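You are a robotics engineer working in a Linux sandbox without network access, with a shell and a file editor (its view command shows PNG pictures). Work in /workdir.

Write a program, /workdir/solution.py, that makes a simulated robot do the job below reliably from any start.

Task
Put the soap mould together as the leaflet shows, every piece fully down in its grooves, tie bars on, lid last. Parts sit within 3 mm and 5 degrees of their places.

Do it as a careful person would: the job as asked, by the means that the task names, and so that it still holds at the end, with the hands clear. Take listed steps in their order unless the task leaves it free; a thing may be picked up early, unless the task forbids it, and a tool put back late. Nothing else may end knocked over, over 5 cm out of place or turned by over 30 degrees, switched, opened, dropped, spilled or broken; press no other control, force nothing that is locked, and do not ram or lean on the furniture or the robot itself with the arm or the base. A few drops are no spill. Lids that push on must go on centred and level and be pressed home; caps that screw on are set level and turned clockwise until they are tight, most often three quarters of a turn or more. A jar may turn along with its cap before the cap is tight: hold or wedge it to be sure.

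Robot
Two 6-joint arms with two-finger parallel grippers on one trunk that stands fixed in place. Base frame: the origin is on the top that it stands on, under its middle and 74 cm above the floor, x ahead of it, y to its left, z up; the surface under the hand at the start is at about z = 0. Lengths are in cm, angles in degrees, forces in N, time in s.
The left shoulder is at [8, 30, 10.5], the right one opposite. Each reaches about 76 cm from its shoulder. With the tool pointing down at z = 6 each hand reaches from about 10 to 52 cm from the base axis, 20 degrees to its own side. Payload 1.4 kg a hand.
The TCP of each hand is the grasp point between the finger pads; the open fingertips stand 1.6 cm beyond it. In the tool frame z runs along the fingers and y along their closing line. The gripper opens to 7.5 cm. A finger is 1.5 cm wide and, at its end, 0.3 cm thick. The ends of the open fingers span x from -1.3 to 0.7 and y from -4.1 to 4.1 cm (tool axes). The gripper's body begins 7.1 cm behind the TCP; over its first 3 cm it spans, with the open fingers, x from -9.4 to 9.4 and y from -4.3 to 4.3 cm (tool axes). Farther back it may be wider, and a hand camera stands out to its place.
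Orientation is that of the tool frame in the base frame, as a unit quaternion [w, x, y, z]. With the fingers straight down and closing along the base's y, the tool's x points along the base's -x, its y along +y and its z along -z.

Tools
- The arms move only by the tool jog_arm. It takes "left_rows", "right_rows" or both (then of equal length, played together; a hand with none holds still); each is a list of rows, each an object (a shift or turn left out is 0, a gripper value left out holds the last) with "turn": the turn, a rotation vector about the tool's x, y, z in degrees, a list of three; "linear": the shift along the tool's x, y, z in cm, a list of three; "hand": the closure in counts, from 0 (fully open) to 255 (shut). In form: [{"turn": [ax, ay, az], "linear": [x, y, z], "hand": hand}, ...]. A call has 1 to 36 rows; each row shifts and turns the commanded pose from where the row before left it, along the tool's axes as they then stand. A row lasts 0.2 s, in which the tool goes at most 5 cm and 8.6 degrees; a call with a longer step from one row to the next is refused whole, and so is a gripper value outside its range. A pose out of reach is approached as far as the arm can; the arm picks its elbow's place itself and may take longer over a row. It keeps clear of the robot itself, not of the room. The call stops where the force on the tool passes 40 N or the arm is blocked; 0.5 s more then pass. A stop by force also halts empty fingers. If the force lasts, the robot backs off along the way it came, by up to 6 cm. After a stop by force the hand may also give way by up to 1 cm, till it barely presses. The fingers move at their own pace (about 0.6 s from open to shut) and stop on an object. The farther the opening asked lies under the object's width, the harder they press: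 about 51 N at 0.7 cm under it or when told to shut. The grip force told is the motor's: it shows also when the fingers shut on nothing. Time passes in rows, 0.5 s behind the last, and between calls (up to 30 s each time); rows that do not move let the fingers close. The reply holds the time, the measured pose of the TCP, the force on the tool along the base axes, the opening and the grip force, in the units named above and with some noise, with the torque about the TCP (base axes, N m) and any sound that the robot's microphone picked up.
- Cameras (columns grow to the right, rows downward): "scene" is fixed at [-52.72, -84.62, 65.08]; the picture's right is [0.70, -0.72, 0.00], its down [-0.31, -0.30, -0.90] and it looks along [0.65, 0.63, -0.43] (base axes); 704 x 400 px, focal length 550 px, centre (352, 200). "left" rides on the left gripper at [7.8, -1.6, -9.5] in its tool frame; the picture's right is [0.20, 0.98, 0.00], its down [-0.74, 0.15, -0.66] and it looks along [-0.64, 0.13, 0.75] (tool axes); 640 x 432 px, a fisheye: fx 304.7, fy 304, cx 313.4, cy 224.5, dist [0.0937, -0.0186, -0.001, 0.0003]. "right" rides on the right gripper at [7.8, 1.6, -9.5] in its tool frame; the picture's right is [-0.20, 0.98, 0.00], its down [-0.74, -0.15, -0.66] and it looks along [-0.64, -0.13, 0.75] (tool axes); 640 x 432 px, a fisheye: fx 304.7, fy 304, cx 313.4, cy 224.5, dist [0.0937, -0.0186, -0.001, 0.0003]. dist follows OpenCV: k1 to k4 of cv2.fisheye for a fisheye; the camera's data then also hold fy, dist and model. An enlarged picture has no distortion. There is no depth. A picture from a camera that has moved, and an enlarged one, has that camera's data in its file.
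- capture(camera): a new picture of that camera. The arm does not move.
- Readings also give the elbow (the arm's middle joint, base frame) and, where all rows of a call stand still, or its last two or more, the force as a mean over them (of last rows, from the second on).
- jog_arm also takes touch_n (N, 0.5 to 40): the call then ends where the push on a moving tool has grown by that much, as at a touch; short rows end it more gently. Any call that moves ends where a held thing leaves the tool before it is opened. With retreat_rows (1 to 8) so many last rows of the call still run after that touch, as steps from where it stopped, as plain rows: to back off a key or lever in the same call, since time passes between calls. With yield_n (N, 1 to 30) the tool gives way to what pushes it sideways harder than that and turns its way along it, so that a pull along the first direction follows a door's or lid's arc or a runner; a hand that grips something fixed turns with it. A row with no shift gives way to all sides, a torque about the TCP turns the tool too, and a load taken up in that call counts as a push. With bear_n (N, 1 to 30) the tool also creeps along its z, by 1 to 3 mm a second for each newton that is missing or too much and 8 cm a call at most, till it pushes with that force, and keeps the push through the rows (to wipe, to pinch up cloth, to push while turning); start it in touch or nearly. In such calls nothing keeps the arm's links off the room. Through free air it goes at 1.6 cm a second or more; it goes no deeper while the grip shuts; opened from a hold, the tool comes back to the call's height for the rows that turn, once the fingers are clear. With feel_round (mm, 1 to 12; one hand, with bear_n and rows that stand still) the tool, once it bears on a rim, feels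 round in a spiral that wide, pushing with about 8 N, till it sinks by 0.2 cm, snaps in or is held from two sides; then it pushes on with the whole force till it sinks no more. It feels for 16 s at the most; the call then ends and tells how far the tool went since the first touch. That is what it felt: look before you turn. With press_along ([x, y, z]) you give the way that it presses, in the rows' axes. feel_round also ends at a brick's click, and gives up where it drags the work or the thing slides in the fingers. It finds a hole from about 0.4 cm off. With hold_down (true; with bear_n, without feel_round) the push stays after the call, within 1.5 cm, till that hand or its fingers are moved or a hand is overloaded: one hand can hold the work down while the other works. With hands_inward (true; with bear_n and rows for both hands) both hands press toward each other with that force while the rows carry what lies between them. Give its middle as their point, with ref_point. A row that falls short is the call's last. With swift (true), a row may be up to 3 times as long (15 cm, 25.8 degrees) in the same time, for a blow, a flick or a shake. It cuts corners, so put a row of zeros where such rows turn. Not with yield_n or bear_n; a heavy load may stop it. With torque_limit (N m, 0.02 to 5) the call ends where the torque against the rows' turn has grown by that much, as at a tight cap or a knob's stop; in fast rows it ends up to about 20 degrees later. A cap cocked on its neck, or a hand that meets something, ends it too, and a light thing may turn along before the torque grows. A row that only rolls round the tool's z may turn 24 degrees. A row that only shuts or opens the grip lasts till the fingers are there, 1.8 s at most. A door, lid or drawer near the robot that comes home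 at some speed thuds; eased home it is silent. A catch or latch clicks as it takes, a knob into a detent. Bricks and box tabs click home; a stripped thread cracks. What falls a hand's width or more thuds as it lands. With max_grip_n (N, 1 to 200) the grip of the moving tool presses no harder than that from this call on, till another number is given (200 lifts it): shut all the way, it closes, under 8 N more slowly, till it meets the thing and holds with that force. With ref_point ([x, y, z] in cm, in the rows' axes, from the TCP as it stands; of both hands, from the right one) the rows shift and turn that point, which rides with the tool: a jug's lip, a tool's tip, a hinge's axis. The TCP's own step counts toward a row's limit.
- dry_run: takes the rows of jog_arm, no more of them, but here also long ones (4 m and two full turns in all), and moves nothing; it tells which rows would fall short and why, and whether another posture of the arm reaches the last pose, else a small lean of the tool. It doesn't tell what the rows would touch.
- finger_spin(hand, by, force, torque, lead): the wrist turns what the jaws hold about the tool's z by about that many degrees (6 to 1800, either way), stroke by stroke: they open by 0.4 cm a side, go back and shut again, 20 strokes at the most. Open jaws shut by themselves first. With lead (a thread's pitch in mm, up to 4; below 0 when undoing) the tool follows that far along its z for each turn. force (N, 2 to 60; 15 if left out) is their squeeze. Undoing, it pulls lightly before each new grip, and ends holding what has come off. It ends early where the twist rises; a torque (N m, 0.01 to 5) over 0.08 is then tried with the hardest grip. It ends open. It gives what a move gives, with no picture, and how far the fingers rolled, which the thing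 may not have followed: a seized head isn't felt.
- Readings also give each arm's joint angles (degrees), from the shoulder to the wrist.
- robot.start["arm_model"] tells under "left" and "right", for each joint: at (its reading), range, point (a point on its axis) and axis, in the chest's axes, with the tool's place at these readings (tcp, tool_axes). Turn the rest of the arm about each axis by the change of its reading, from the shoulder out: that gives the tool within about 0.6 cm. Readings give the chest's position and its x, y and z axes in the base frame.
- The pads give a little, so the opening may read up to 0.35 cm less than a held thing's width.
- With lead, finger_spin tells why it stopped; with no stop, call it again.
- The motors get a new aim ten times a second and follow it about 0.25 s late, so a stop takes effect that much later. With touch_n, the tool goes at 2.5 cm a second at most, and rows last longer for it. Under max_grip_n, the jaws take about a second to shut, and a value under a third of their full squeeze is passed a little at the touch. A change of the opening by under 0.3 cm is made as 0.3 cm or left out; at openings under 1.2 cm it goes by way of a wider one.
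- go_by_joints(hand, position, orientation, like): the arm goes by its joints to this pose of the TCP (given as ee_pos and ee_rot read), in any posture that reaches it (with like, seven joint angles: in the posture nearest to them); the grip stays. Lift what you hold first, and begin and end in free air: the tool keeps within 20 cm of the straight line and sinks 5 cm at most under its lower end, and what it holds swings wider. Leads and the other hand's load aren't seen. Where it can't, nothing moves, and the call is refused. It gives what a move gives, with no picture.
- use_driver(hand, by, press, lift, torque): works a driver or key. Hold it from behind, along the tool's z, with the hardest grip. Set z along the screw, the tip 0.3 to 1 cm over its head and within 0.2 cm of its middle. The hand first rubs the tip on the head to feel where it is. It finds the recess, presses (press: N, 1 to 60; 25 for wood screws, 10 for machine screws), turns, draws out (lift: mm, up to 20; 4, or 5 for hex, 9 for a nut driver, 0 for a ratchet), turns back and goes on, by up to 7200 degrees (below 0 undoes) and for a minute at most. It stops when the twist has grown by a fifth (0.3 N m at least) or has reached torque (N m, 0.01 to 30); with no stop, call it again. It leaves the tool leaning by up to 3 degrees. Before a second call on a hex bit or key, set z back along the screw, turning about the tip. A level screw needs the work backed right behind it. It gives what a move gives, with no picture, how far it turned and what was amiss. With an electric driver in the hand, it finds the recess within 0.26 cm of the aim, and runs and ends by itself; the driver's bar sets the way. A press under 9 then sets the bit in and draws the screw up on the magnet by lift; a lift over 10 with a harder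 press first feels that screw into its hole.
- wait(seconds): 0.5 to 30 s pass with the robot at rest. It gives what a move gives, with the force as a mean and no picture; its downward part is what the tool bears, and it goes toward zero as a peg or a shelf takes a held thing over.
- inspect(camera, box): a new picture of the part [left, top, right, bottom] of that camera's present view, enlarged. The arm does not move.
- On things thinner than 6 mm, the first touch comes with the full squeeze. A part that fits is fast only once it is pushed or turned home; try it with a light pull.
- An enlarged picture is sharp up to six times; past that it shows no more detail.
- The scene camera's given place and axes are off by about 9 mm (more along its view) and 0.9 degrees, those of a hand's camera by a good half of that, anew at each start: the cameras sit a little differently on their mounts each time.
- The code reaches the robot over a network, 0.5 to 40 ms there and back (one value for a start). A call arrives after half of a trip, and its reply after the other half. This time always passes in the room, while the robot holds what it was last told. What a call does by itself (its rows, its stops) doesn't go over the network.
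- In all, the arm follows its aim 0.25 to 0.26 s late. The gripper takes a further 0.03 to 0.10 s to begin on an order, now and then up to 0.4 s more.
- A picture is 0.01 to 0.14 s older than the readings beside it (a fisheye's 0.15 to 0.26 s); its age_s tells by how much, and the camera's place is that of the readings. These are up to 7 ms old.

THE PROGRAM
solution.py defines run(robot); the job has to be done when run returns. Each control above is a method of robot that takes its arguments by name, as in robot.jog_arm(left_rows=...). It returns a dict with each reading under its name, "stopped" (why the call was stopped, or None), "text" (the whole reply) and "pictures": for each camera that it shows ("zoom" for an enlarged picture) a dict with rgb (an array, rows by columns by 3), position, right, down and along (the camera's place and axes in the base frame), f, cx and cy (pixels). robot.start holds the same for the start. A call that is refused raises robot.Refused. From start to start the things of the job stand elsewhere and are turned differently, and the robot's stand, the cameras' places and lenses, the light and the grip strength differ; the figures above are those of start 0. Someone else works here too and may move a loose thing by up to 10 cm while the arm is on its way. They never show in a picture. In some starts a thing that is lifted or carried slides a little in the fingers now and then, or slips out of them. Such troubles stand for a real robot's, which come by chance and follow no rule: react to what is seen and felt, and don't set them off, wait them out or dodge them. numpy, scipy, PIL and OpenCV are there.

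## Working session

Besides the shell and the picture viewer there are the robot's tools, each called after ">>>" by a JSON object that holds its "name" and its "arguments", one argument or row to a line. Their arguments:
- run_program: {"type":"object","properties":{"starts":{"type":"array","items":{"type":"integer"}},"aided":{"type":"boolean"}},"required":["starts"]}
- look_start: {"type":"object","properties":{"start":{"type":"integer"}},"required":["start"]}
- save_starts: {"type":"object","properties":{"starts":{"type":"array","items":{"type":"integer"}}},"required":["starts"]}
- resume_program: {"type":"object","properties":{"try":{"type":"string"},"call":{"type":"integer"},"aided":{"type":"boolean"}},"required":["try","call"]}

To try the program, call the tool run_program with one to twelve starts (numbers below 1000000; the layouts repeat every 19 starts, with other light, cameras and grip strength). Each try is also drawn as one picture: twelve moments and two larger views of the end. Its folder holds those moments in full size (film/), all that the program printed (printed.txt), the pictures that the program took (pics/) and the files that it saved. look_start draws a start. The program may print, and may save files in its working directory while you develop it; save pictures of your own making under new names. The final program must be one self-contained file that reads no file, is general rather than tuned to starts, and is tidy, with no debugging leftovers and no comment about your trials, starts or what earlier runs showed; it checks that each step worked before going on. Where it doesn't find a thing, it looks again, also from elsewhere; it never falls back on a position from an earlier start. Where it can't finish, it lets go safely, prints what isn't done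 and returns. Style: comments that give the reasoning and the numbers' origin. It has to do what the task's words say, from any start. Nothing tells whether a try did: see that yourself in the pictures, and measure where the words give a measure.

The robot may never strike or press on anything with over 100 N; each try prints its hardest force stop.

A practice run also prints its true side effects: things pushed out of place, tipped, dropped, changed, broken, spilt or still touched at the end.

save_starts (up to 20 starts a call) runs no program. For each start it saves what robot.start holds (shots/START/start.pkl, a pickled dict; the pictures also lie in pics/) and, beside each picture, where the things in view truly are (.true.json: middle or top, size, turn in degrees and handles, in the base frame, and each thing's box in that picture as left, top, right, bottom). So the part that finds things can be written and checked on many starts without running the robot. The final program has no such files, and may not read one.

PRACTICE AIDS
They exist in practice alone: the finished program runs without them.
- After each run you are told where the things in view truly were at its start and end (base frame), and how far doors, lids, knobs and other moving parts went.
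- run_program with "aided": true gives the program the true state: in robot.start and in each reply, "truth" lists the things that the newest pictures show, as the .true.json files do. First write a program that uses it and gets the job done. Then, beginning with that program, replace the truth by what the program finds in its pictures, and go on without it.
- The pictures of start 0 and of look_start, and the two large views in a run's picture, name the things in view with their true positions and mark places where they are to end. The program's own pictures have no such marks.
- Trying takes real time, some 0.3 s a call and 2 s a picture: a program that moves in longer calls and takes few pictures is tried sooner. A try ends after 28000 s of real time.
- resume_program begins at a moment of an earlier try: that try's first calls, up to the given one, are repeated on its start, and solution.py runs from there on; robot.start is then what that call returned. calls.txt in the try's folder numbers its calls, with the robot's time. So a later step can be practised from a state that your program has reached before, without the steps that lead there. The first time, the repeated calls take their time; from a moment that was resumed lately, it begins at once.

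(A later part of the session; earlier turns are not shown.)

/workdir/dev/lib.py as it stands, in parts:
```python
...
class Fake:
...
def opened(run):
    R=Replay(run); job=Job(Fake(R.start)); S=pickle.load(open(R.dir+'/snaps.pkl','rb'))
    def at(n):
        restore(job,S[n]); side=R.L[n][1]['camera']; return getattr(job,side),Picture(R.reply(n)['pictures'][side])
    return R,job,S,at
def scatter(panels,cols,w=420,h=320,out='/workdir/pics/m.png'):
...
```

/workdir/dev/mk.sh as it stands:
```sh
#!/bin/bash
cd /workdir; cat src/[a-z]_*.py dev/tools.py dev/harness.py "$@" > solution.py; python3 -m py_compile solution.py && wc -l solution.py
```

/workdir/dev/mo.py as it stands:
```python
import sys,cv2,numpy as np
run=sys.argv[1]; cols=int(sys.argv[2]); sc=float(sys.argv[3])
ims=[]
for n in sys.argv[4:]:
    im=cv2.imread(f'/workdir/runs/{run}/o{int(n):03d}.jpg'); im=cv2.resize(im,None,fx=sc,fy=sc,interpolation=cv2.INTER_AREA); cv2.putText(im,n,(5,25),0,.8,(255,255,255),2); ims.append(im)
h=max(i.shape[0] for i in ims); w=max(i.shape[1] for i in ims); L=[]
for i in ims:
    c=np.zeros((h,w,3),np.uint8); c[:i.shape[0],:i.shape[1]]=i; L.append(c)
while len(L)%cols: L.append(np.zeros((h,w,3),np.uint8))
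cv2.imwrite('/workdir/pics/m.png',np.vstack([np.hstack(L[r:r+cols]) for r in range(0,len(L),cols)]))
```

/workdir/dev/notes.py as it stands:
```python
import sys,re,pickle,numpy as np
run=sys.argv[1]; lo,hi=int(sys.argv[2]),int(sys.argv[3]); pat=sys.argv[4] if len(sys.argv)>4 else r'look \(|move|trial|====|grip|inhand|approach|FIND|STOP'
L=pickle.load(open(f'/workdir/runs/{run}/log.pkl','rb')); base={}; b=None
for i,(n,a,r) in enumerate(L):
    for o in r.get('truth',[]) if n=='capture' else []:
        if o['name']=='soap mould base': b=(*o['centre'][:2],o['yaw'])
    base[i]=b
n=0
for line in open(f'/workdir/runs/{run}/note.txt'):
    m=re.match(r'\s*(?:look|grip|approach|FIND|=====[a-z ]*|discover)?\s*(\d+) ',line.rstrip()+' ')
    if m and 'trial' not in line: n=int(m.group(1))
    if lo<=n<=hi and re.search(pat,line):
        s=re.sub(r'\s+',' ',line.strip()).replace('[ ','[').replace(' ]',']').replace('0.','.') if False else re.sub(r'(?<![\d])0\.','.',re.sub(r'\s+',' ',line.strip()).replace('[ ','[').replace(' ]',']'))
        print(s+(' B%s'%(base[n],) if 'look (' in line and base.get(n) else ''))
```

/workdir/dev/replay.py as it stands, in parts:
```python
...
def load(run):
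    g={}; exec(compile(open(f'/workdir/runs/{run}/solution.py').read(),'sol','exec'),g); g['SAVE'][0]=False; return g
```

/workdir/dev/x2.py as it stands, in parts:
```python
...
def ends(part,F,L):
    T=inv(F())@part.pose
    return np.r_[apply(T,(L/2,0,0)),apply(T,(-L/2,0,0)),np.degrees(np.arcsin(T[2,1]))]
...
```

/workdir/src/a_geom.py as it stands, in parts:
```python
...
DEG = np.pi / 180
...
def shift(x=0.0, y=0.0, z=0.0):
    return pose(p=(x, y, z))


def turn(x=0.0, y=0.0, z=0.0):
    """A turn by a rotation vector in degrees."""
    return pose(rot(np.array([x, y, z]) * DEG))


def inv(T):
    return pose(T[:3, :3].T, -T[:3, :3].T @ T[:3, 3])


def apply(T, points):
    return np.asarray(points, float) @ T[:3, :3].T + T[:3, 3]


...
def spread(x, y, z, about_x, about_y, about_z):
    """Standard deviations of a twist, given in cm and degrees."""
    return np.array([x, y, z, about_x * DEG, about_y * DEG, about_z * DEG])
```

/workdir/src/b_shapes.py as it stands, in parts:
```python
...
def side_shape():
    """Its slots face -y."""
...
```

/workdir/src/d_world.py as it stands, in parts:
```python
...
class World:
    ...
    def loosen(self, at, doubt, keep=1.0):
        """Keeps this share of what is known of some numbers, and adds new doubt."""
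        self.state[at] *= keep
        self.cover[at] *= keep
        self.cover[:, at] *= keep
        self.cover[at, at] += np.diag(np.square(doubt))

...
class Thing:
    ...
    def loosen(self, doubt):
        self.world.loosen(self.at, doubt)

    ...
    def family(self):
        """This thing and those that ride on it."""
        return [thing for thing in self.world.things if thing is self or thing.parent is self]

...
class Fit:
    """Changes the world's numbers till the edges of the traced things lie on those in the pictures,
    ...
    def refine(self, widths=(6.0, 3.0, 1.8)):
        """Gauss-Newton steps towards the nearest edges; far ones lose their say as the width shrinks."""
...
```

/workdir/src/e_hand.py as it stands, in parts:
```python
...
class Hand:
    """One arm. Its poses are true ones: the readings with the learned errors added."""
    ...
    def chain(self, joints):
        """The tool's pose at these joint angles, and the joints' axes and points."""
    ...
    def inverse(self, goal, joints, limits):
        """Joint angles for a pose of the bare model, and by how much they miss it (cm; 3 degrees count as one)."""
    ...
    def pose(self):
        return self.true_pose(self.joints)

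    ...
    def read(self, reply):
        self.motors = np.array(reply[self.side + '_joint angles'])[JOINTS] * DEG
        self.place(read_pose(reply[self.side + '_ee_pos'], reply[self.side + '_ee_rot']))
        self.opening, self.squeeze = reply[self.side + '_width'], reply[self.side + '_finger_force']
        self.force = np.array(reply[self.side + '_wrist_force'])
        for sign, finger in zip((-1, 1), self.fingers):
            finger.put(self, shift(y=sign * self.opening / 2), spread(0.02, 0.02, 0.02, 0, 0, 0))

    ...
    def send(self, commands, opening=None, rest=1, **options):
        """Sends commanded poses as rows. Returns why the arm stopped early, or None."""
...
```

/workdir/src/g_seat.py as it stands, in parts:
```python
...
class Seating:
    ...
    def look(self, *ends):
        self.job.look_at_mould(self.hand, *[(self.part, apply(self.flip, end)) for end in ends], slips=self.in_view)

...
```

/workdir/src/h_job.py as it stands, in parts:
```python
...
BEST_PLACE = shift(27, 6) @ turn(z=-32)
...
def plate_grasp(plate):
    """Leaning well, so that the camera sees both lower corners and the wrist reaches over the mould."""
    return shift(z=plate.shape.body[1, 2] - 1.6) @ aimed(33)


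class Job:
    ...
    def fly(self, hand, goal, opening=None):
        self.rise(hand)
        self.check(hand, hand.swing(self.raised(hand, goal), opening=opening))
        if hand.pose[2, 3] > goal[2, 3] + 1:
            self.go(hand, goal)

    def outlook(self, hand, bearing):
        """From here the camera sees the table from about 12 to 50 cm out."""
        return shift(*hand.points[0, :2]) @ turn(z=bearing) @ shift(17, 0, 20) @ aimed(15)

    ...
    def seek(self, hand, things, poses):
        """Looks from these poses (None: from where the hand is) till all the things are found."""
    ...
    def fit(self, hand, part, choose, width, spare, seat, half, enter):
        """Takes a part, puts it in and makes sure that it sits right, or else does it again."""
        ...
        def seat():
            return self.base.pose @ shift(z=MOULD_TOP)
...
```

```bash
cd /workdir; export OMP_NUM_THREADS=1; cat > dev/j2.py <<'E'
exec(open('/workdir/dev/lib.py').read())
R=pickle.load(open('/workdir/runs/017_start22/x.pkl','rb')); P=[]
for j in range(6):
    r=[x for x in R if x[0]==('A',j)]; c=np.array([x[1] for x in r])/DEG; q=np.array([x[2] for x in r])/DEG
    c0=c[-1]
    P.append((f'j{j}',np.tile(c[:,j]-c0[j],1),(q-c0)[:,j],[1]*10+[0]*20+[2]*10,(-1.6,1.6,-1.6,1.6)))
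    print(j,'others sd',q.std(0),'dt',np.mean([x[5] for x in r]).round(2))
scatter(P,3,h=420)
tags=[]
for x in R:
    if x[0][0]!='A' and x[0] not in tags: tags.append(x[0])
L=pickle.load(open('/workdir/runs/017_start22/log.pkl','rb')); h=Hand(World(),Fake(L[0][2]),'right')
for t in tags:
    r=[x for x in R if x[0]==t]; e=np.array([x[1]-x[2] for x in r])/DEG
    d=np.array([(x[3][:3,3]-h.chain(x[1])[0][:3,3])@(BEST_PLACE@turn(z=90))[:3,:3] for x in r])
    print(t,'lead',e.mean(0),'sd',e.std(0),'tcp',d.mean(0),d.std(0),'dt %.2f'%np.mean([x[5] for x in r]))
print(R[0][1]/DEG)
E
python3 dev/j2.py
```

```text
0 others sd [0.83 0.08 0.1  0.09 0.06 0.08] dt 0.7
1 others sd [0.06 0.7  0.11 0.14 0.1  0.04] dt 0.65
2 others sd [0.05 0.16 0.81 0.14 0.07 0.06] dt 0.71
3 others sd [0.06 0.05 0.24 0.88 0.08 0.07] dt 0.72
4 others sd [0.05 0.04 0.14 0.1  0.72 0.08] dt 0.86
5 others sd [0.03 0.04 0.09 0.09 0.09 0.66] dt 0.9
('up', 2) lead [ 0.06  0.15 -0.8   0.67  0.02  0.29] sd [0.07 0.11 0.26 0.21 0.07 0.11] tcp [-0.03 -0.07 -0.26] [0.03 0.03 0.11] dt 1.33
('down', 2) lead [ 0.02 -0.1   0.29 -0.32 -0.02  0.21] sd [0.06 0.11 0.11 0.14 0.05 0.08] tcp [-0.   -0.04  0.05] [0.04 0.03 0.11] dt 1.12
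('up', 5) lead [ 0.04  0.04 -0.57  0.39  0.04  0.27] sd [0.01 0.18 0.34 0.3  0.05 0.04] tcp [-0.05 -0.05 -0.25] [0.05 0.01 0.18] dt 1.24
('down', 5) lead [ 0.02 -0.18  0.46 -0.54 -0.    0.22] sd [0.06 0.14 0.17 0.15 0.05 0.02] tcp [-0.02 -0.04  0.07] [0.05 0.04 0.15] dt 1.65
('up', 10) lead [-0.01  0.   -0.48  0.44  0.06  0.26] sd [0.04 0.12 0.34 0.25 0.06 0.05] tcp [-0.    0.01 -0.22] [0.04 0.02 0.2 ] dt 1.29
('down', 10) lead [-0.09 -0.24  0.34 -0.38 -0.1   0.15] sd [0.04 0.13 0.32 0.23 0.04 0.04] tcp [-0.01  0.02 -0.02] [0.05 0.02 0.15] dt 2.47
('C', 1.5, 2) lead [ 0.14  0.38  0.41 -0.07  0.17  0.34] sd [0.09 0.16 0.25 0.26 0.16 0.11] tcp [ 0.11 -0.07  0.5 ] [0.04 0.03 0.1 ] dt 1.32
('C', 1.5, 5) lead [ 0.15  0.22  0.46 -0.06  0.18  0.28] sd [0.13 0.15 0.25 0.18 0.08 0.12] tcp [ 0.15 -0.06  0.42] [0.04 0.08 0.08] dt 1.80
('C', 2.2, 3) lead [ 0.22  0.12  0.54 -0.16  0.21  0.54] sd [0.11 0.11 0.14 0.1  0.13 0.18] tcp [ 0.15 -0.12  0.39] [0.04 0.07 0.08] dt 1.60
('C', 2.2, 8) lead [ 0.16 -0.04  0.73 -0.2   0.24  0.3 ] sd [0.11 0.14 0.13 0.11 0.17 0.09] tcp [ 0.21 -0.04  0.38] [0.04 0.04 0.1 ] dt 2.49
[66.99 12.04 90.8  44.81 94.5   7.34]
```

View /workdir/pics/m.png

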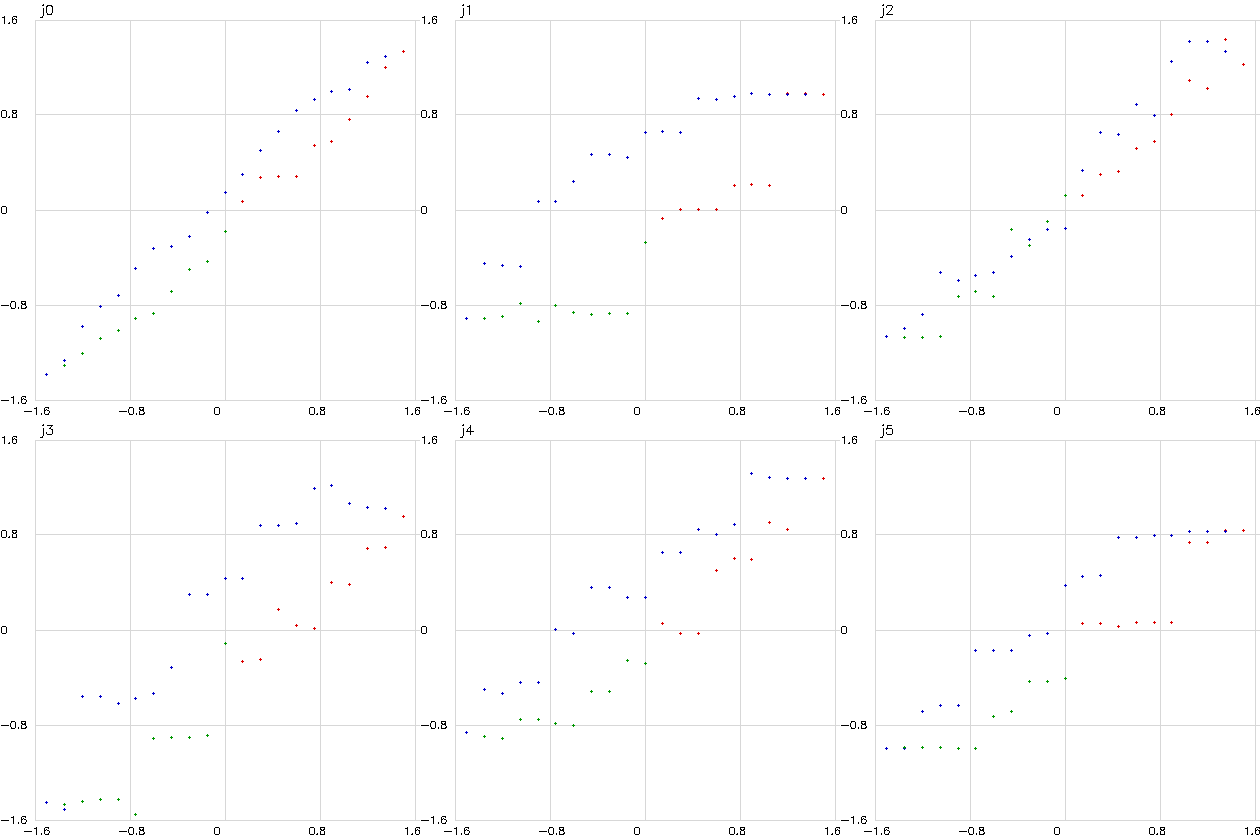

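```bash
cd /workdir; python3 dev/notes.py 016_start22 921 1075 | cut -c1-170; python3 dev/mo.py 016_start22 1 0.75 $(grep -E '^ +9[4-9][0-9] look|^ +10[01][0-9] look' runs/016_start22/note.txt | awk '{print $1}' | sed -n '2p;8p')
```

```text
===== tie bar 921
approach 929 tie bar True [-.02 -.06 -.14 .07 .57 .05] grasp [. . 2.1] 180
grip 930 (0,) 2.11 57.5
935 look (.08 .22) far [-.59 .19 3.05] near [-.59 .24 3.1] roll -.0 F [-.4 -3. -1.3] tilt [-.8 1.3] ERR [.05 -.07 .08] tilt 0/0 B(27.3, 10.6, -44.0)
trial 1
936 move far [.49 .3 3.6] near [.49 .27 3.41] roll .4 F [.3 -1. -.2] tilt [-.8 1.3]
938 look (.30 .27) far [.54 .01 3.59] near [.54 .07 3.4] roll .7 F [.3 -1. -.2] tilt [-.3 .5] ERR [.03 -.1 .01] tilt 1/1 B(27.3, 10.6, -44.0)
946 look (.48 .40) far [.27 .43 8.28] near [.31 .37 7.42] roll 3.6 F [.3 -.9 -1.1] tilt [-.9 .4] ERR [.03 -.17 -.05] tilt 6/6 B(27.3, 10.6, -44.0)
inhand [-.01 .01 .06 -1.05 -1.52 -.2] w 2.11
954 look (.18 .14) far [.17 .26 2.34] near [.18 .18 1.97] roll -1.1 F [.7 4.6 2.] tilt [-1.8 -2.5] ERR [. -.1 .07] tilt 2/2 B(27.3, 10.6, -44.0)
962 look (.16 .16) far [.04 .24 1.98] near [.04 .26 2.06] roll .1 F [-.3 1.3 1.] tilt [-.4 -1.6] ERR [. -.18 .04] tilt 1/0 B(27.3, 10.6, -44.0)
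969 move far [.24 .18 1.12] near [.24 .12 1.16] roll -.5 F [-.8 -5.4 -3.5] tilt [-.4 -1.6]
970 look (.18 .12) far [.08 .09 .88] near [.08 .14 .96] roll -.7 F [-.8 -5.4 -3.5] tilt [.7 -.8] ERR [. -.24 -.16] tilt 0/1 B(27.3, 10.6, -44.0)
971 move far [.19 .01 .07] near [.19 . .19] roll -.5 F [. 2.1 2.4] tilt [.7 -.8]
972 look (.01 .00) far [.09 .07 .19] near [.09 .04 .3] roll -.3 F [. 2.1 2.4] tilt [.8 -.8] ERR [-.02 -.15 .06] tilt 1/1 B(27.3, 10.6, -44.0)
973 move far [.16 .11 .58] near [.16 .04 .84] roll -.8 F [-.1 .1 .4] tilt [.8 -.8]
974 move far [.13 .09 .15] near [.13 .06 .45] roll -.4 F [. 2.7 3.1] tilt [.8 -.8]
inhand [. .06 .18 .11 -1.57 .49] w 2.11
975 look (.09 .06) far [.06 .19 .48] near [.06 .07 .53] roll -.3 F [. 2.7 3.1] tilt [.9 -1.] ERR [-.08 -.15 .22] tilt 2/0 B(27.3, 10.6, -44.0)
976 move far [.13 .21 .83] near [.13 .08 .97] roll -.7 F [-1.2 -2.5 -.6] tilt [.9 -1.]
977 move far [.09 .24 .47] near [.09 .15 .43] roll -.6 F [.1 1.1 2.5] tilt [.9 -1.]
978 look (.24 .15) far [.04 .19 .47] near [.04 .1 .43] roll -.4 F [.1 1.1 2.5] tilt [.9 -1.] ERR [-.1 -.18 .27] tilt 1/1 B(27.3, 10.6, -44.0)
979 move far [.1 .2 .8] near [.1 .1 .86] roll -1.0 F [-1.5 -4.1 -.9] tilt [.9 -1.]
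grip 981 (4.109999999999999,) 4.1 .0
===== tie bar 983
approach 994 tie bar True [-3.32 1. -1.89 -1.65 -4.1 .53] grasp [. . 2.1] 180
grip 995 (0,) .0 33.6
grip 996 (4.2,) 4.24 .1
FIND 996 tie bar
approach 1011 tie bar True [-.52 .06 -.19 .12 -.48 .17] grasp [1.5 . 2.5] 180
grip 1012 (0,) 2.07 58.3
inhand [-.18 .09 .15 -.24 .96 -.73] w 2.07
1018 look (-.04 -.06) far [.62 .1 5.67] near [.62 .2 5.65] roll -.4 F [.6 .8 .5] tilt [-.6 1.2] ERR [-.02 -.44 .26] tilt 1/0 B(27.3, 10.6, -44.0)
trial 1
1019 move far [.66 -.21 2.9] near [.66 -.16 2.86] roll -.3 F [1.5 2.2 .8] tilt [-.6 1.2]
1021 look (-.21 -.16) far [.54 -.29 2.89] near [.54 -.21 2.87] roll -.6 F [1.5 2.2 .8] tilt [-.7 1.3] ERR [-.04 -.51 .27] tilt 1/1 B(27.3, 10.6, -44.0)
1028 look (.02 .01) far [-.06 -.07 2.22] near [-.06 -.15 2.27] roll .2 F [1.3 1.1 .4] tilt [-1. 1.2] ERR [.04 -.5 .24] tilt 2/0 B(27.3, 10.6, -44.0)
1032 look (.03 .06) far [-.04 .03 2.36] near [-.04 .04 2.31] roll -.2 F [1.7 1.4 .6] tilt [-1.2 1.3] ERR [.02 -.5 .23] tilt 2/0 B(27.3, 10.6, -44.0)
1033 move far [.83 . 2.09] near [.84 -.03 1.86] roll -.1 F [-.3 -.2 2.5] tilt [-1.2 1.3]
inhand [-.06 .02 .08 .57 2.28 -.16] w 2.07
1034 look (.00 -.03) far [.79 .09 2.] near [.79 .04 2.15] roll .6 F [-.3 -.2 2.5] tilt [-1.2 1.3] ERR [-.01 -.51 .17] tilt 1/1 B(27.3, 10.6, -44.0)
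trial 2
1035 move far [.71 -.06 3.23] near [.71 -.06 3.12] roll -.1 F [1.7 .9 1.1] tilt [-1.2 1.3]
1037 look (-.06 -.06) far [.65 -.08 3.1] near [.65 -.06 3.03] roll -.1 F [1.7 .9 1.1] tilt [-1.2 1.1] ERR [-.03 -.53 .16] tilt 2/0 B(27.3, 10.6, -44.0)
1040 look (-.00 -.04) far [-. .06 2.14] near [-. . 2.21] roll -.1 F [3.4 2.6 1.9] tilt [-.8 1.1] ERR [.03 -.44 .17] tilt 1/0 B(27.3, 10.6, -44.0)
1044 look (-.03 -.05) far [-.03 .06 2.55] near [-.03 .03 2.5] roll .2 F [1.9 1.5 .4] tilt [-1. 1.2] ERR [.02 -.5 .22] tilt 2/0 B(27.3, 10.6, -44.0)
1052 look (.00 -.08) far [.19 .06 2.35] near [.19 -.03 2.36] roll -.1 F [1.2 .8 .6] tilt [-.9 1.1] ERR [-.02 -.46 .25] tilt 1/0 B(27.3, 10.6, -44.0)
1059 move far [.98 -.16 2.22] near [.98 -.14 1.94] roll -.2 F [1.7 .9 1.2] tilt [-.9 1.1]
inhand [-.05 .01 .08 .44 2.29 -.01] w 2.07
1060 look (-.16 -.14) far [.81 -.2 2.01] near [.81 -.18 2.15] roll .2 F [1.7 .9 1.2] tilt [-.9 1.2] ERR [-.03 -.47 .18] tilt 1/1 B(27.3, 10.6, -44.0)
trial 3
1061 move far [.92 -.18 2.86] near [.92 -.17 2.81] roll -.2 F [1.9 2.4 -.3] tilt [-.9 1.2]
1063 look (-.18 -.17) far [.64 -.25 2.44] near [.64 -.19 2.51] roll -.4 F [1.9 2.4 -.3] tilt [-.9 1.5] ERR [.04 -.72 -.13] tilt 1/1 B(27.3, 10.6, -44.0)
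1066 look (.04 .03) far [.54 .08 2.86] near [.54 .03 2.73] roll .3 F [3.5 2.8 .2] tilt [-.9 1.1] ERR [.08 -.42 .19] tilt 2/1 B(27.3, 10.6, -44.0)
inhand [-.01 . .01 .21 .45 .01] w 2.07
1074 look (.06 .06) far [.01 .11 1.89] near [.01 .05 2.11] roll .2 F [-.8 -.9 -.4] tilt [-.6 1.] ERR [-.02 -.42 .2] tilt 1/1 B(27.3, 10.6, -44.0)
inhand [-.01 .01 .04 .31 .17 .04] w 2.07
```

View /workdir/pics/m.png

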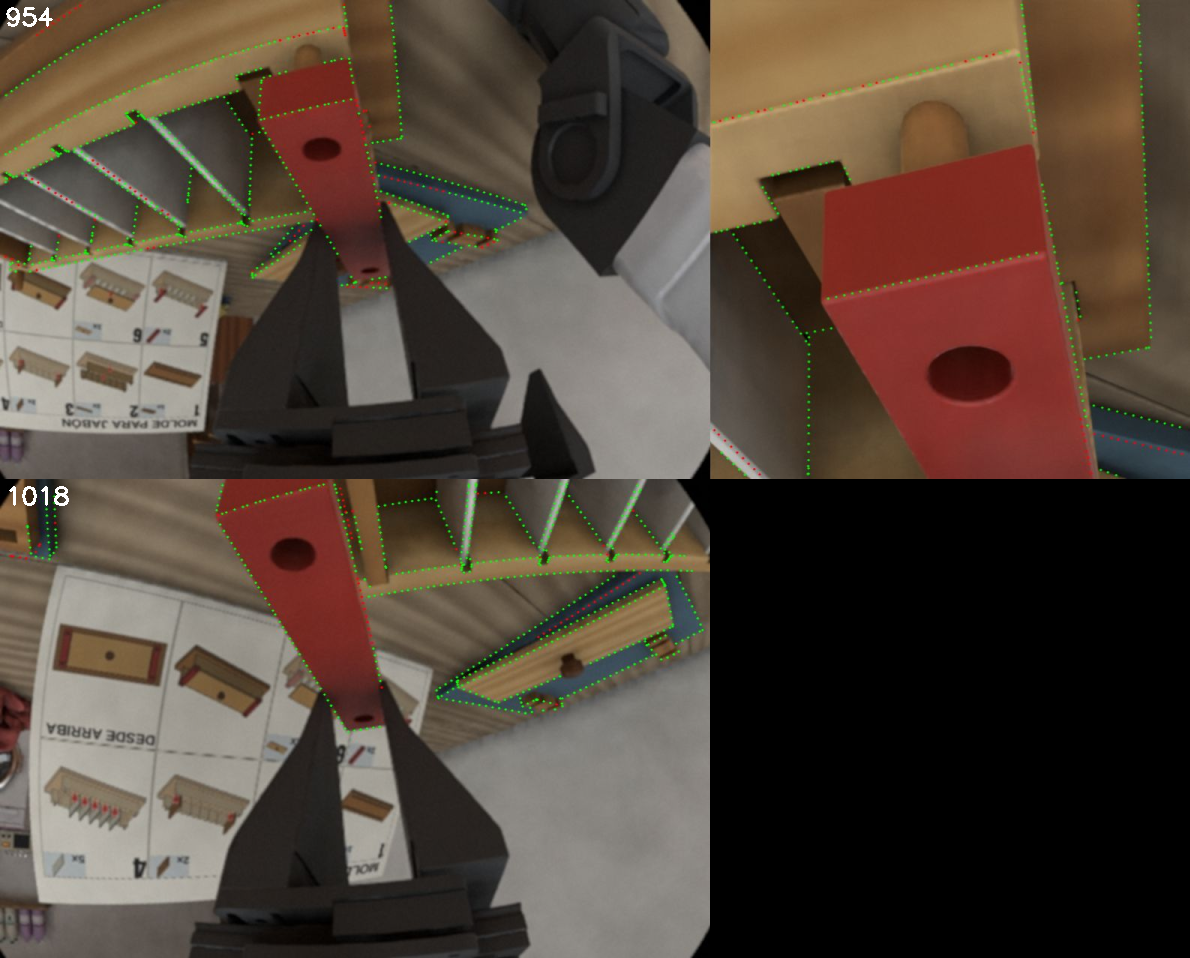

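```bash
cd /workdir; export OMP_NUM_THREADS=1; python3 - <<'E'
import pickle,numpy as np
np.set_printoptions(precision=2,suppress=True,linewidth=200)
D=pickle.load(open('runs/016_start22/jl_right.pkl','rb')); L=pickle.load(open('runs/016_start22/log.pkl','rb'))
for d in D:
    if 982<=d['n']<=1012:
        t=L[d['n']][2]['text'].split('\n'); 
        print(d['n'],d['rows'],'q',d['q'],'lead',d['qc']-d['q'],'F',d['F'],d['read'][:3,3],[x for x in t if not x.startswith(('left','right','chest','clock'))])
print(np.array(L[0][2]['arm_model']['right']['range']))
E
```

```text
982 5 q [ 79.54  48.91  25.46  76.32 103.    32.81] lead [-0.33 -0.55  0.02 -0.33 -0.26 -0.24] F [-1.9 -4.8 -2. ] [16.9  21.33 17.38] []
984 22 q [-7.76 15.06 82.17 62.12 98.67 22.98] lead [-0.31 -0.52  0.76 -0.59 -0.5  -0.32] F [ 3.5 -0.1  1.7] [ 44.15 -36.02  14.89] []
985 3 q [-7.27 14.14 84.4  61.11 98.84 23.06] lead [ 0.1  -0.64  0.83 -0.66  0.19  0.59] F [ 2.3 -0.1  0.4] [ 43.72 -35.68  14.4 ] []
986 3 q [-7.16 14.07 88.65 57.07 98.98 23.16] lead [-0.02 -0.54  0.91 -0.98  0.04  0.48] F [ 0.7 -0.3  0.1] [ 43.74 -35.64  12.56] []
988 4 q [-7.16 14.64 96.88 47.57 98.96 23.65] lead [ 0.03  0.36  1.14 -1.19  0.33  0.36] F [ 0.6 -1.   0.2] [ 44.08 -35.64   8.69] []
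990 7 q [ -6.96  17.38 102.94  39.65  99.31  23.57] lead [ 0.04  1.05  0.25 -0.34  0.38  0.3 ] F [-0.5 -0.4  1. ] [ 44.11 -35.62   4.49] []
992 2 q [ -6.68  15.87 108.23  36.51 100.15  23.98] lead [-0.02  0.08  0.86  0.28  0.12  0.14] F [ 2.5 -1.   0.8] [ 42.67 -35.48   3.08] []
993 2 q [ -7.06  15.11 108.89  38.04  99.76  23.48] lead [-0.38 -0.14  0.73  1.64 -0.56 -0.27] F [2.7 0.8 0.7] [ 41.71 -35.53   3.11] []
994 3 q [ -7.04  14.87 102.59  38.89  99.57  23.81] lead [-0.4  -0.11 -0.08 -0.04 -0.37  0.11] F [ 1.2 -0.1 -0.3] [ 44.82 -35.82   6.36] []
995 5 q [ -7.08  14.93 102.52  39.    99.43  23.8 ] lead [-0.36 -0.16 -0.   -0.15 -0.22  0.12] F [-0.6  0.6 -1.2] [ 44.81 -35.81   6.35] []
996 5 q [ -7.06  14.9  102.54  38.87  99.32  23.73] lead [-0.39 -0.13 -0.02 -0.03 -0.12  0.19] F [ 0.3  0.2 -0.8] [ 44.86 -35.77   6.37] []
997 5 q [-6.96 15.52 82.73 56.65 99.47 23.77] lead [-0.19  0.09 -0.04 -0.01 -0.15  0.12] F [-1.1  0.7 -0.8] [ 46.31 -35.92  14.84] []
998 6 q [-7.92 12.54 74.94 82.56 91.54  1.85] lead [-0.14 -0.72  0.01 -0.02 -0.62 -0.47] F [-0.7  0.  -0.7] [ 37.41 -34.69  18.92] []
999 2 q [-8.2  11.56 75.01 81.98 91.47  2.14] lead [-0.52 -0.53  0.63 -0.65 -0.62  0.03] F [0.9 1.2 0.3] [ 37.47 -34.81  19.4 ] []
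1001 6 q [ -5.66   8.13  92.78  47.93 103.81  23.13] lead [-0.02 -0.38  0.53 -0.65  0.43  0.28] F [ 1.1 -0.7  1.2] [ 45.42 -36.22  15.29] []
1002 3 q [ -5.6    7.63  94.47  47.09 104.22  23.47] lead [-0.04 -0.39  0.63 -0.44  0.24  0.14] F [-1.6 -0.2 -0.7] [ 45.08 -36.24  14.76] []
1003 3 q [ -5.52   7.58  98.36  43.   104.29  23.42] lead [-0.14 -0.05  0.9  -0.8   0.17  0.16] F [ 1.9 -0.3  0.5] [ 45.15 -36.21  13.12] []
1005 4 q [ -6.14  10.94 103.21  37.78 103.28  23.29] lead [-0.48  0.9   0.55 -0.54 -0.68 -0.26] F [0.1 1.3 1. ] [ 45.07 -36.35   8.81] []
1007 7 q [ -6.4   12.59 109.8   28.93 102.89  22.6 ] lead [-0.37  0.89  0.51 -0.48 -0.4  -0.17] F [0.3 0.5 0.9] [ 45.11 -36.47   5.22] []
1009 2 q [ -6.59  12.56 113.94  27.86 103.12  22.9 ] lead [-0.18  0.16  0.18 -0.41  0.07  0.34] F [ 0.8 -0.2  0. ] [ 43.22 -36.43   3.15] []
1010 2 q [ -6.32  12.47 109.32  29.05 102.66  23.1 ] lead [ 0.01 -0.41 -0.3   0.25 -0.24  0.41] F [-0.6 -0.2 -0.2] [ 45.37 -36.34   5.54] []
1011 2 q [ -6.36  12.08 112.31  28.7  103.14  23.3 ] lead [ 0.04 -0.54  0.73 -0.25 -0.07  0.31] F [ 3.6 -0.2 -0.1] [ 43.9  -36.33   4.21] []
1012 5 q [ -6.27  12.1  112.37  28.76 103.13  23.27] lead [-0.05 -0.56  0.67 -0.31 -0.06  0.34] F [ 1.2  0.3 -0.3] [ 43.85 -36.26   4.16] []
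[[-148.  173.]
 [ -88.  118.]
 [   0.    0.]
 [   2.  175.]
 [ -88.   88.]
 [   2.  178.]
 [-118.  118.]]
```

```bash
cd /workdir; cat > dev/x5.py <<'E'
def _run(robot):
    job=Job(robot); h=job.right; R=[]; SAVE[0]=False
    job.seek(h,[job.base],[job.outlook(h,55)])
    G=plate_grasp(job.ends[0]); seat=lambda: job.base.pose@shift(-4.4,0,2.6)@turn(z=90)
    job.fly(h,seat()@shift(z=8)@G,1.0); h.look(); job.fly(h,seat()@shift(z=3)@G,1.0); h.look(); h.look()
    q0=h.joints.copy(); rng=np.random.default_rng(0)
    def cmd(path,rest=1): h.send([h.chain(q)[0] for q in path],rest=rest)
    def at(z): return h.inverse(shift(z=z)@h.chain(q0)[0],q0,h.limits)[0]
    def rec(tag,qc):
        job.world.loosen(h.slack,spread(.1,.1,.1,.3,.3,.3)); h.look()
        T=inv(seat())@h.pose@inv(G); C=inv(seat())@h.chain(qc)[0]@inv(G); M=inv(seat())@h.reading@inv(G)
        R.append((tag,qc.copy(),h.motors.copy(),[np.r_[apply(X,(4.8,0,0)),apply(X,(-4.8,0,0))] for X in (T,C,M)]))
    e0=np.array([1,0,0,0,0,0])*DEG; e5=np.array([0,0,0,0,0,1])*DEG
    S={'plain':[0,0,0,0],'dither':[-.8,.55,-.35,.2,0],'side':[-.8,-.8,-.3,.15,.15,0],'dither2':[-.7,-.7,.45,.45,-.25,-.25,0]}
    for name,w in S.items():
        for k in range(12):
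            d=rng.normal(0,.12)*e0+rng.normal(0,.5)*e5
            zs=np.interp(np.arange(len(w)),[0,1,len(w)-3,len(w)-1],[.6,1.1,1.1,0])
            cmd([at(z)+d+a*(e0+2*e5) for z,a in zip(zs,w)]); rec((name,0),at(0)+d)
            cmd([at(z)+d for z in(-.4,-.8,-1.2)]); rec((name,1),at(-1.2)+d)
    pickle.dump(R,open('x.pkl','wb'))
E
dev/mk.sh dev/x5.py
```

```text
1653 solution.py
```

>>> {"name": "run_program", "arguments": {
  "starts": [22],
  "aided": true
}}

```text
start 22: the program ran to its end; ended at 169 s after 201 calls; force stops 0; side effects: none; picture: runs/018_start22/film.png
truly, at the start (base frame, cm): soap mould base middle [25.8, 6.7, 1.3], turned -31.0 degrees; grooved side middle [39.3, 54.1, 6.0], turned 8.0 degrees; grooved side middle [40.1, 48.6, 6.0], turned -172.0 degrees; mould lid middle [40.3, 37.6, 3.4], turned -1.0 degrees; end board middle [50.0, -20.7, 4.4], turned 1.0 degrees; end board middle [45.4, -20.8, 4.4], turned 1.0 degrees; divider middle [40.8, -20.9, 4.2], turned 1.0 degrees; divider middle [36.2, -21.0, 4.2], turned 1.0 degrees; divider middle [31.6, -21.1, 4.2], turned 1.0 degrees; divider middle [27.0, -21.2, 4.2], turned 1.0 degrees; divider middle [22.4, -21.3, 4.2], turned 1.0 degrees; tie bar middle [26.2, -38.3, 2.0], turned 41.0 degrees; tie bar middle [42.1, -35.5, 2.2], turned -120.0 degrees; soap mould dividers board middle [36.1, -26.0, 1.5], turned -89.0 degrees; soap mould sides board middle [40.7, 44.2, 1.5], turned -82.0 degrees; leaflet middle [64.5, 7.0, 13.3], turned -90.0 degrees
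truly, at the end (base frame, cm): soap mould base middle [25.8, 6.7, 1.3], turned -31.0 degrees; grooved side middle [39.3, 54.1, 6.0], turned 8.0 degrees; grooved side middle [40.1, 48.6, 6.0], turned -172.0 degrees; mould lid middle [40.3, 37.6, 3.4], turned -1.0 degrees; end board middle [50.0, -20.7, 4.4], turned 1.0 degrees; end board middle [45.4, -20.8, 4.4], turned 1.0 degrees; divider middle [40.8, -20.9, 4.2], turned 1.0 degrees; divider middle [36.2, -21.0, 4.2], turned 1.0 degrees; divider middle [31.6, -21.1, 4.2], turned 1.0 degrees; divider middle [27.0, -21.2, 4.2], turned 1.0 degrees; divider middle [22.4, -21.3, 4.2], turned 1.0 degrees; tie bar middle [26.2, -38.3, 2.0], turned 41.0 degrees; tie bar middle [42.1, -35.5, 2.2], turned -120.0 degrees; soap mould sides board middle [40.7, 44.2, 1.5], turned -82.0 degrees; leaflet middle [64.5, 7.0, 13.3], turned -90.0 degrees; soap mould dividers board middle [36.1, -26.0, 1.5], turned -89.0 degrees
```

```bash
cd /workdir; export OMP_NUM_THREADS=1; cat > dev/j3.py <<'E'
import pickle,numpy as np,sys
np.set_printoptions(precision=3,suppress=True,linewidth=200)
R=pickle.load(open(f'/workdir/runs/{sys.argv[1]}/x.pkl','rb'))
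for name in dict.fromkeys(x[0][0] for x in R):
    a=np.array([x[3] for x in R if x[0]==(name,0)]); b=np.array([x[3] for x in R if x[0]==(name,1)])
    print(name)
    for lab,v in(('true-cmd',a[:,0]-a[:,1]),('read-cmd',a[:,2]-a[:,1]),('true-read',a[:,0]-a[:,2]),('lower true',b[:,0]-a[:,0]),('lower read',b[:,2]-a[:,2])):
        print('  ',lab,'mean',v.mean(0)[[0,1,2,4]],'sd',v.std(0)[[0,1,2,4]])
    print('   cmd y',a[:,1,1].round(2),'\n   true y',a[:,0,1].round(2),'\n   then  ',b[:,0,1].round(2))
E
python3 dev/j3.py 018_start22
```

```text
plain
   true-cmd mean [-0.34  -0.164 -0.417 -0.682] sd [0.072 0.093 0.159 0.092]
   read-cmd mean [ 0.042 -0.095  0.187 -0.113] sd [0.071 0.063 0.147 0.071]
   true-read mean [-0.382 -0.069 -0.604 -0.569] sd [0.012 0.061 0.038 0.051]
   lower true mean [-0.022 -0.007 -0.915 -0.006] sd [0.05  0.014 0.096 0.013]
   lower read mean [-0.017  0.008 -0.922  0.012] sd [0.056 0.039 0.096 0.032]
   cmd y [0.45 0.51 0.4  0.6  0.35 0.38 0.21 0.3  0.39 0.52 0.48 0.41] 
   true y [0.26 0.25 0.26 0.28 0.25 0.29 0.25 0.22 0.2  0.24 0.27 0.26] 
   then   [0.26 0.26 0.26 0.28 0.25 0.27 0.21 0.22 0.19 0.26 0.25 0.25]
dither
   true-cmd mean [-0.282 -0.293 -0.343 -0.772] sd [0.081 0.076 0.134 0.063]
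   read-cmd mean [ 0.079 -0.145  0.281 -0.133] sd [0.077 0.054 0.127 0.048]
   true-read mean [-0.362 -0.148 -0.624 -0.639] sd [0.014 0.034 0.012 0.028]
   lower true mean [ 0.002  0.002 -0.896  0.003] sd [0.058 0.013 0.081 0.015]
   lower read mean [-0.003  0.018 -0.915  0.022] sd [0.062 0.038 0.082 0.034]
   cmd y [0.55 0.37 0.44 0.38 0.48 0.51 0.42 0.61 0.41 0.65 0.53 0.7 ] 
   true y [0.28 0.15 0.19 0.23 0.29 0.19 0.1  0.23 0.14 0.27 0.18 0.3 ] 
   then   [0.28 0.14 0.17 0.26 0.28 0.19 0.1  0.25 0.14 0.28 0.17 0.3 ]
side
   true-cmd mean [-0.159 -0.48  -0.306 -0.974] sd [0.085 0.079 0.139 0.075]
   read-cmd mean [ 0.138 -0.266  0.308 -0.272] sd [0.067 0.065 0.131 0.063]
   true-read mean [-0.297 -0.214 -0.614 -0.703] sd [0.026 0.035 0.018 0.027]
   lower true mean [ 0.007  0.001 -0.894  0.001] sd [0.075 0.018 0.132 0.021]
   lower read mean [ 0.016  0.012 -0.902  0.015] sd [0.078 0.043 0.13  0.036]
   cmd y [0.73 0.52 0.53 0.39 0.57 0.38 0.43 0.67 0.53 0.69 0.51 0.52] 
   true y [ 0.15  0.11  0.2  -0.11  0.15 -0.07  0.03  0.14 -0.05  0.09  0.02  0.05] 
   then   [ 0.14  0.12  0.21 -0.11  0.19 -0.06  0.03  0.14 -0.08  0.1  -0.    0.04]
dither2
   true-cmd mean [-0.068 -0.321 -0.071 -0.881] sd [0.051 0.085 0.077 0.079]
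   read-cmd mean [ 0.198 -0.202  0.546 -0.249] sd [0.054 0.06  0.072 0.062]
   true-read mean [-0.266 -0.119 -0.617 -0.632] sd [0.018 0.046 0.012 0.037]
   lower true mean [ 0.003 -0.001 -0.943  0.   ] sd [0.081 0.015 0.107 0.016]
   lower read mean [ 0.01   0.004 -0.954  0.01 ] sd [0.084 0.04  0.104 0.034]
   cmd y [0.58 0.65 0.46 0.56 0.51 0.45 0.4  0.6  0.48 0.52 0.45 0.56] 
   true y [0.32 0.27 0.23 0.12 0.16 0.   0.18 0.38 0.17 0.1  0.22 0.21] 
   then   [ 0.33  0.26  0.25  0.11  0.16 -0.    0.17  0.4   0.14  0.1   0.21  0.23]
```

```bash
cd /workdir; export OMP_NUM_THREADS=1; python3 - <<'E'
import pickle,numpy as np
L=pickle.load(open('runs/016_start22/log.pkl','rb'))
for i in (927,972,975,978,983,987,1000,1018,1034,2000,2009):
    for k in range(i,i+6):
        if k<len(L) and L[k][0]=='capture':
            print(k,[(o['centre'],o['size'],o['foot_top_z'],o['tilt']) for o in L[k][2]['truth'] if o['name']=='tie bar']); break
print([o for o in L[983][2]['truth'] if o['name'] in('grooved side','tie bar')])
E
```

```text
927 [([26.2, -38.3, 2.0], [2.2, 12.8, 1.5], [0.0, 4.1], 13), ([42.1, -35.5, 2.2], [2.2, 12.8, 1.5], [1.4, 2.9], 0)]
972 [([16.5, 21.5, 9.4], [2.2, 12.8, 1.5], [8.6, 10.3], 1), ([42.1, -35.5, 2.2], [2.2, 12.8, 1.5], [1.4, 2.9], 0)]
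975 [([16.5, 21.5, 9.5], [2.2, 12.8, 1.5], [8.6, 10.4], 2), ([42.1, -35.5, 2.2], [2.2, 12.8, 1.5], [1.4, 2.9], 0)]
978 [([16.5, 21.5, 9.4], [2.2, 12.8, 1.5], [8.6, 10.3], 1), ([42.1, -35.5, 2.2], [2.2, 12.8, 1.5], [1.4, 2.9], 0)]
983 [([16.2, 21.3, 9.4], [2.2, 12.8, 1.5], [8.6, 10.1], 0), ([42.1, -35.5, 2.2], [2.2, 12.8, 1.5], [1.4, 2.9], 0)]
987 [([16.2, 21.3, 9.4], [2.2, 12.8, 1.5], [8.6, 10.1], 0), ([42.1, -35.5, 2.2], [2.2, 12.8, 1.5], [1.4, 2.9], 0)]
1000 [([16.2, 21.3, 9.4], [2.2, 12.8, 1.5], [8.6, 10.1], 0), ([42.1, -35.5, 2.2], [2.2, 12.8, 1.5], [1.4, 2.9], 0)]
1018 [([16.2, 21.3, 9.4], [2.2, 12.8, 1.5], [8.6, 10.1], 0), ([38.8, 0.7, 14.7], [2.2, 12.8, 1.5], [13.9, 15.6], 1)]
1034 [([16.2, 21.3, 9.4], [2.2, 12.8, 1.5], [8.6, 10.1], 0), ([39.0, 0.8, 11.2], [2.2, 12.8, 1.5], [10.4, 12.0], 1)]
2000 [([16.3, 21.3, 9.4], [2.2, 12.8, 1.5], [8.6, 10.1], 0), ([39.0, 0.7, 11.3], [2.2, 12.8, 1.5], [10.4, 12.1], 1)]
2009 [([16.3, 21.3, 9.4], [2.2, 12.8, 1.5], [8.6, 10.1], 0), ([38.6, 0.3, 11.4], [2.2, 12.8, 1.5], [10.5, 12.3], 1)]
[{'name': 'grooved side', 'centre': [30.7, 14.3, 5.8], 'size': [33.0, 1.4, 9.2], 'yaw': -44.0, 'tilt': 0, 'foot_top_z': [1.2, 10.4]}, {'name': 'grooved side', 'centre': [23.9, 7.1, 5.8], 'size': [33.0, 1.4, 9.2], 'yaw': 136.0, 'tilt': 0, 'foot_top_z': [1.2, 10.4]}, {'name': 'tie bar', 'centre': [16.2, 21.3, 9.4], 'size': [2.2, 12.8, 1.5], 'yaw': 136.0, 'tilt': 0, 'foot_top_z': [8.6, 10.1]}, {'name': 'tie bar', 'centre': [42.1, -35.5, 2.2], 'size': [2.2, 12.8, 1.5], 'yaw': -120.0, 'tilt': 0, 'foot_top_z': [1.4, 2.9]}]
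```

```bash
cd /workdir; export OMP_NUM_THREADS=1; cat dev/replay.py | head -30; cat > dev/hc.py <<'E'
exec(open('/workdir/dev/lib.py').read())
R,job,S,at=opened('016_start22')
ns=[n for n in (84,157,218,233,260,275,615,630,745,885,921,983) if n in S]
def cost(fit,things):
    tot=0;N=0
    for e,(m,w) in zip(fit.edges,fit.found):
        k=np.isin(e.owner,[i for i,t in enumerate(fit.things) if t in things]); tot+=np.where(w[k]>.12,np.minimum(m[k]**2,1),1).sum(); N+=k.sum()
    return tot/N
for H in (7.2,7.3,7.35,7.4,7.45):
  for bev in (0.03,0.08):
    SIDE_SIZE=(33.0,1.4,H); sh=side_shape(); sh.bevel=bev
    for s in job.sides: s.shape=sh
    out=[]
    for n in ns:
        h,p=at(n); job.world.loosen(h.slack,spread(.2,.2,.2,.5,.5,.5))
        for s in job.sides: s.loosen(spread(.03,.03,0,1,0,.05))
        tr=[t for t in job.base.family() if t.known]
        f=Fit(job.world,h.camera,[p],tr).refine((3,1.8,1.8)); out.append(cost(f,tr))
    print(H,bev,np.array(out).round(3)*10,np.mean(out).round(4))
E
python3 dev/hc.py
```

```text
import pickle,cv2,glob,os,numpy as np
class Done(BaseException): pass
class Replay:
    Refused=RuntimeError
    def __init__(s,run,upto=10**9):
        s.dir=f'/workdir/runs/{run}'; s.L=pickle.load(open(s.dir+'/log.pkl','rb')); s.start=s.L[0][2]; s.n=0; s.upto=upto; s.truth=s.start.get('truth')
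        s.files={}
        for f in sorted(glob.glob(s.dir+'/pics/*.png'),key=lambda f:int(os.path.basename(f).split('_')[0]))[3:]: s.files.setdefault(f[:-4].split('_')[-1],[]).append(f)
        s.at={}; cnt={}
        for i,(n,a,r) in enumerate(s.L[1:],1):
            for c in r.get('pictures',{}): k=cnt.get(c,0); cnt[c]=k+1; s.at[i,c]=s.files[c][k] if k<len(s.files.get(c,[])) else None
    def reply(s,i):
        n,a,r=s.L[i]; r=dict(r)
        if r.get('pictures'): r['pictures']={c:dict(p,rgb=cv2.imread(s.at[i,c])[...,::-1].copy()) for c,p in r['pictures'].items()}
        return r
    def __getattr__(s,name):
        def f(**k):
            s.n+=1
            if s.n>=len(s.L) or s.n>s.upto: raise Done()
            assert s.L[s.n][0]==name,(s.n,name,s.L[s.n][0])
            r=s.reply(s.n)
            if 'truth' in r and name=='capture': s.truth=r['truth']
            return r
        return f
def load(run):
    g={}; exec(compile(open(f'/workdir/runs/{run}/solution.py').read(),'sol','exec'),g); g['SAVE'][0]=False; return g
7.2 0.03 [1.04 1.81 1.29 1.8  2.8  2.42 2.53 2.49 2.61 2.77 3.41 3.34] 0.2359
7.2 0.08 [0.88 2.95 1.9  2.46 3.82 3.08 3.29 3.35 3.31 3.33 4.33 3.79] 0.3041
7.3 0.03 [1.   1.57 1.23 1.5  2.07 1.73 1.85 1.87 1.86 1.86 2.   3.07] 0.1799
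7.3 0.08 [0.61 2.6  1.72 2.03 2.84 2.28 2.5  2.28 2.38 2.34 2.99 3.37] 0.2328
7.35 0.03 [1.08 1.59 1.16 1.39 1.94 1.6  2.21 2.02 1.91 1.98 2.4  3.14] 0.1868
7.35 0.08 [0.69 2.3  1.65 1.86 2.52 2.11 2.75 2.27 2.22 2.31 3.2  3.29] 0.2264
7.4 0.03 [1.26 1.69 1.14 1.36 2.08 1.96 2.78 2.37 2.21 2.39 2.79 3.17] 0.21
7.4 0.08 [0.86 2.15 1.67 1.81 2.54 2.24 3.22 2.57 2.4  2.52 3.8  3.44] 0.2434
7.45 0.03 [1.53 1.66 1.24 1.45 2.05 2.33 2.87 2.7  2.49 2.57 3.48 3.47] 0.232
7.45 0.08 [1.08 2.07 1.73 1.76 2.61 2.48 3.33 3.04 2.6  2.72 4.09 3.61] 0.2594
```

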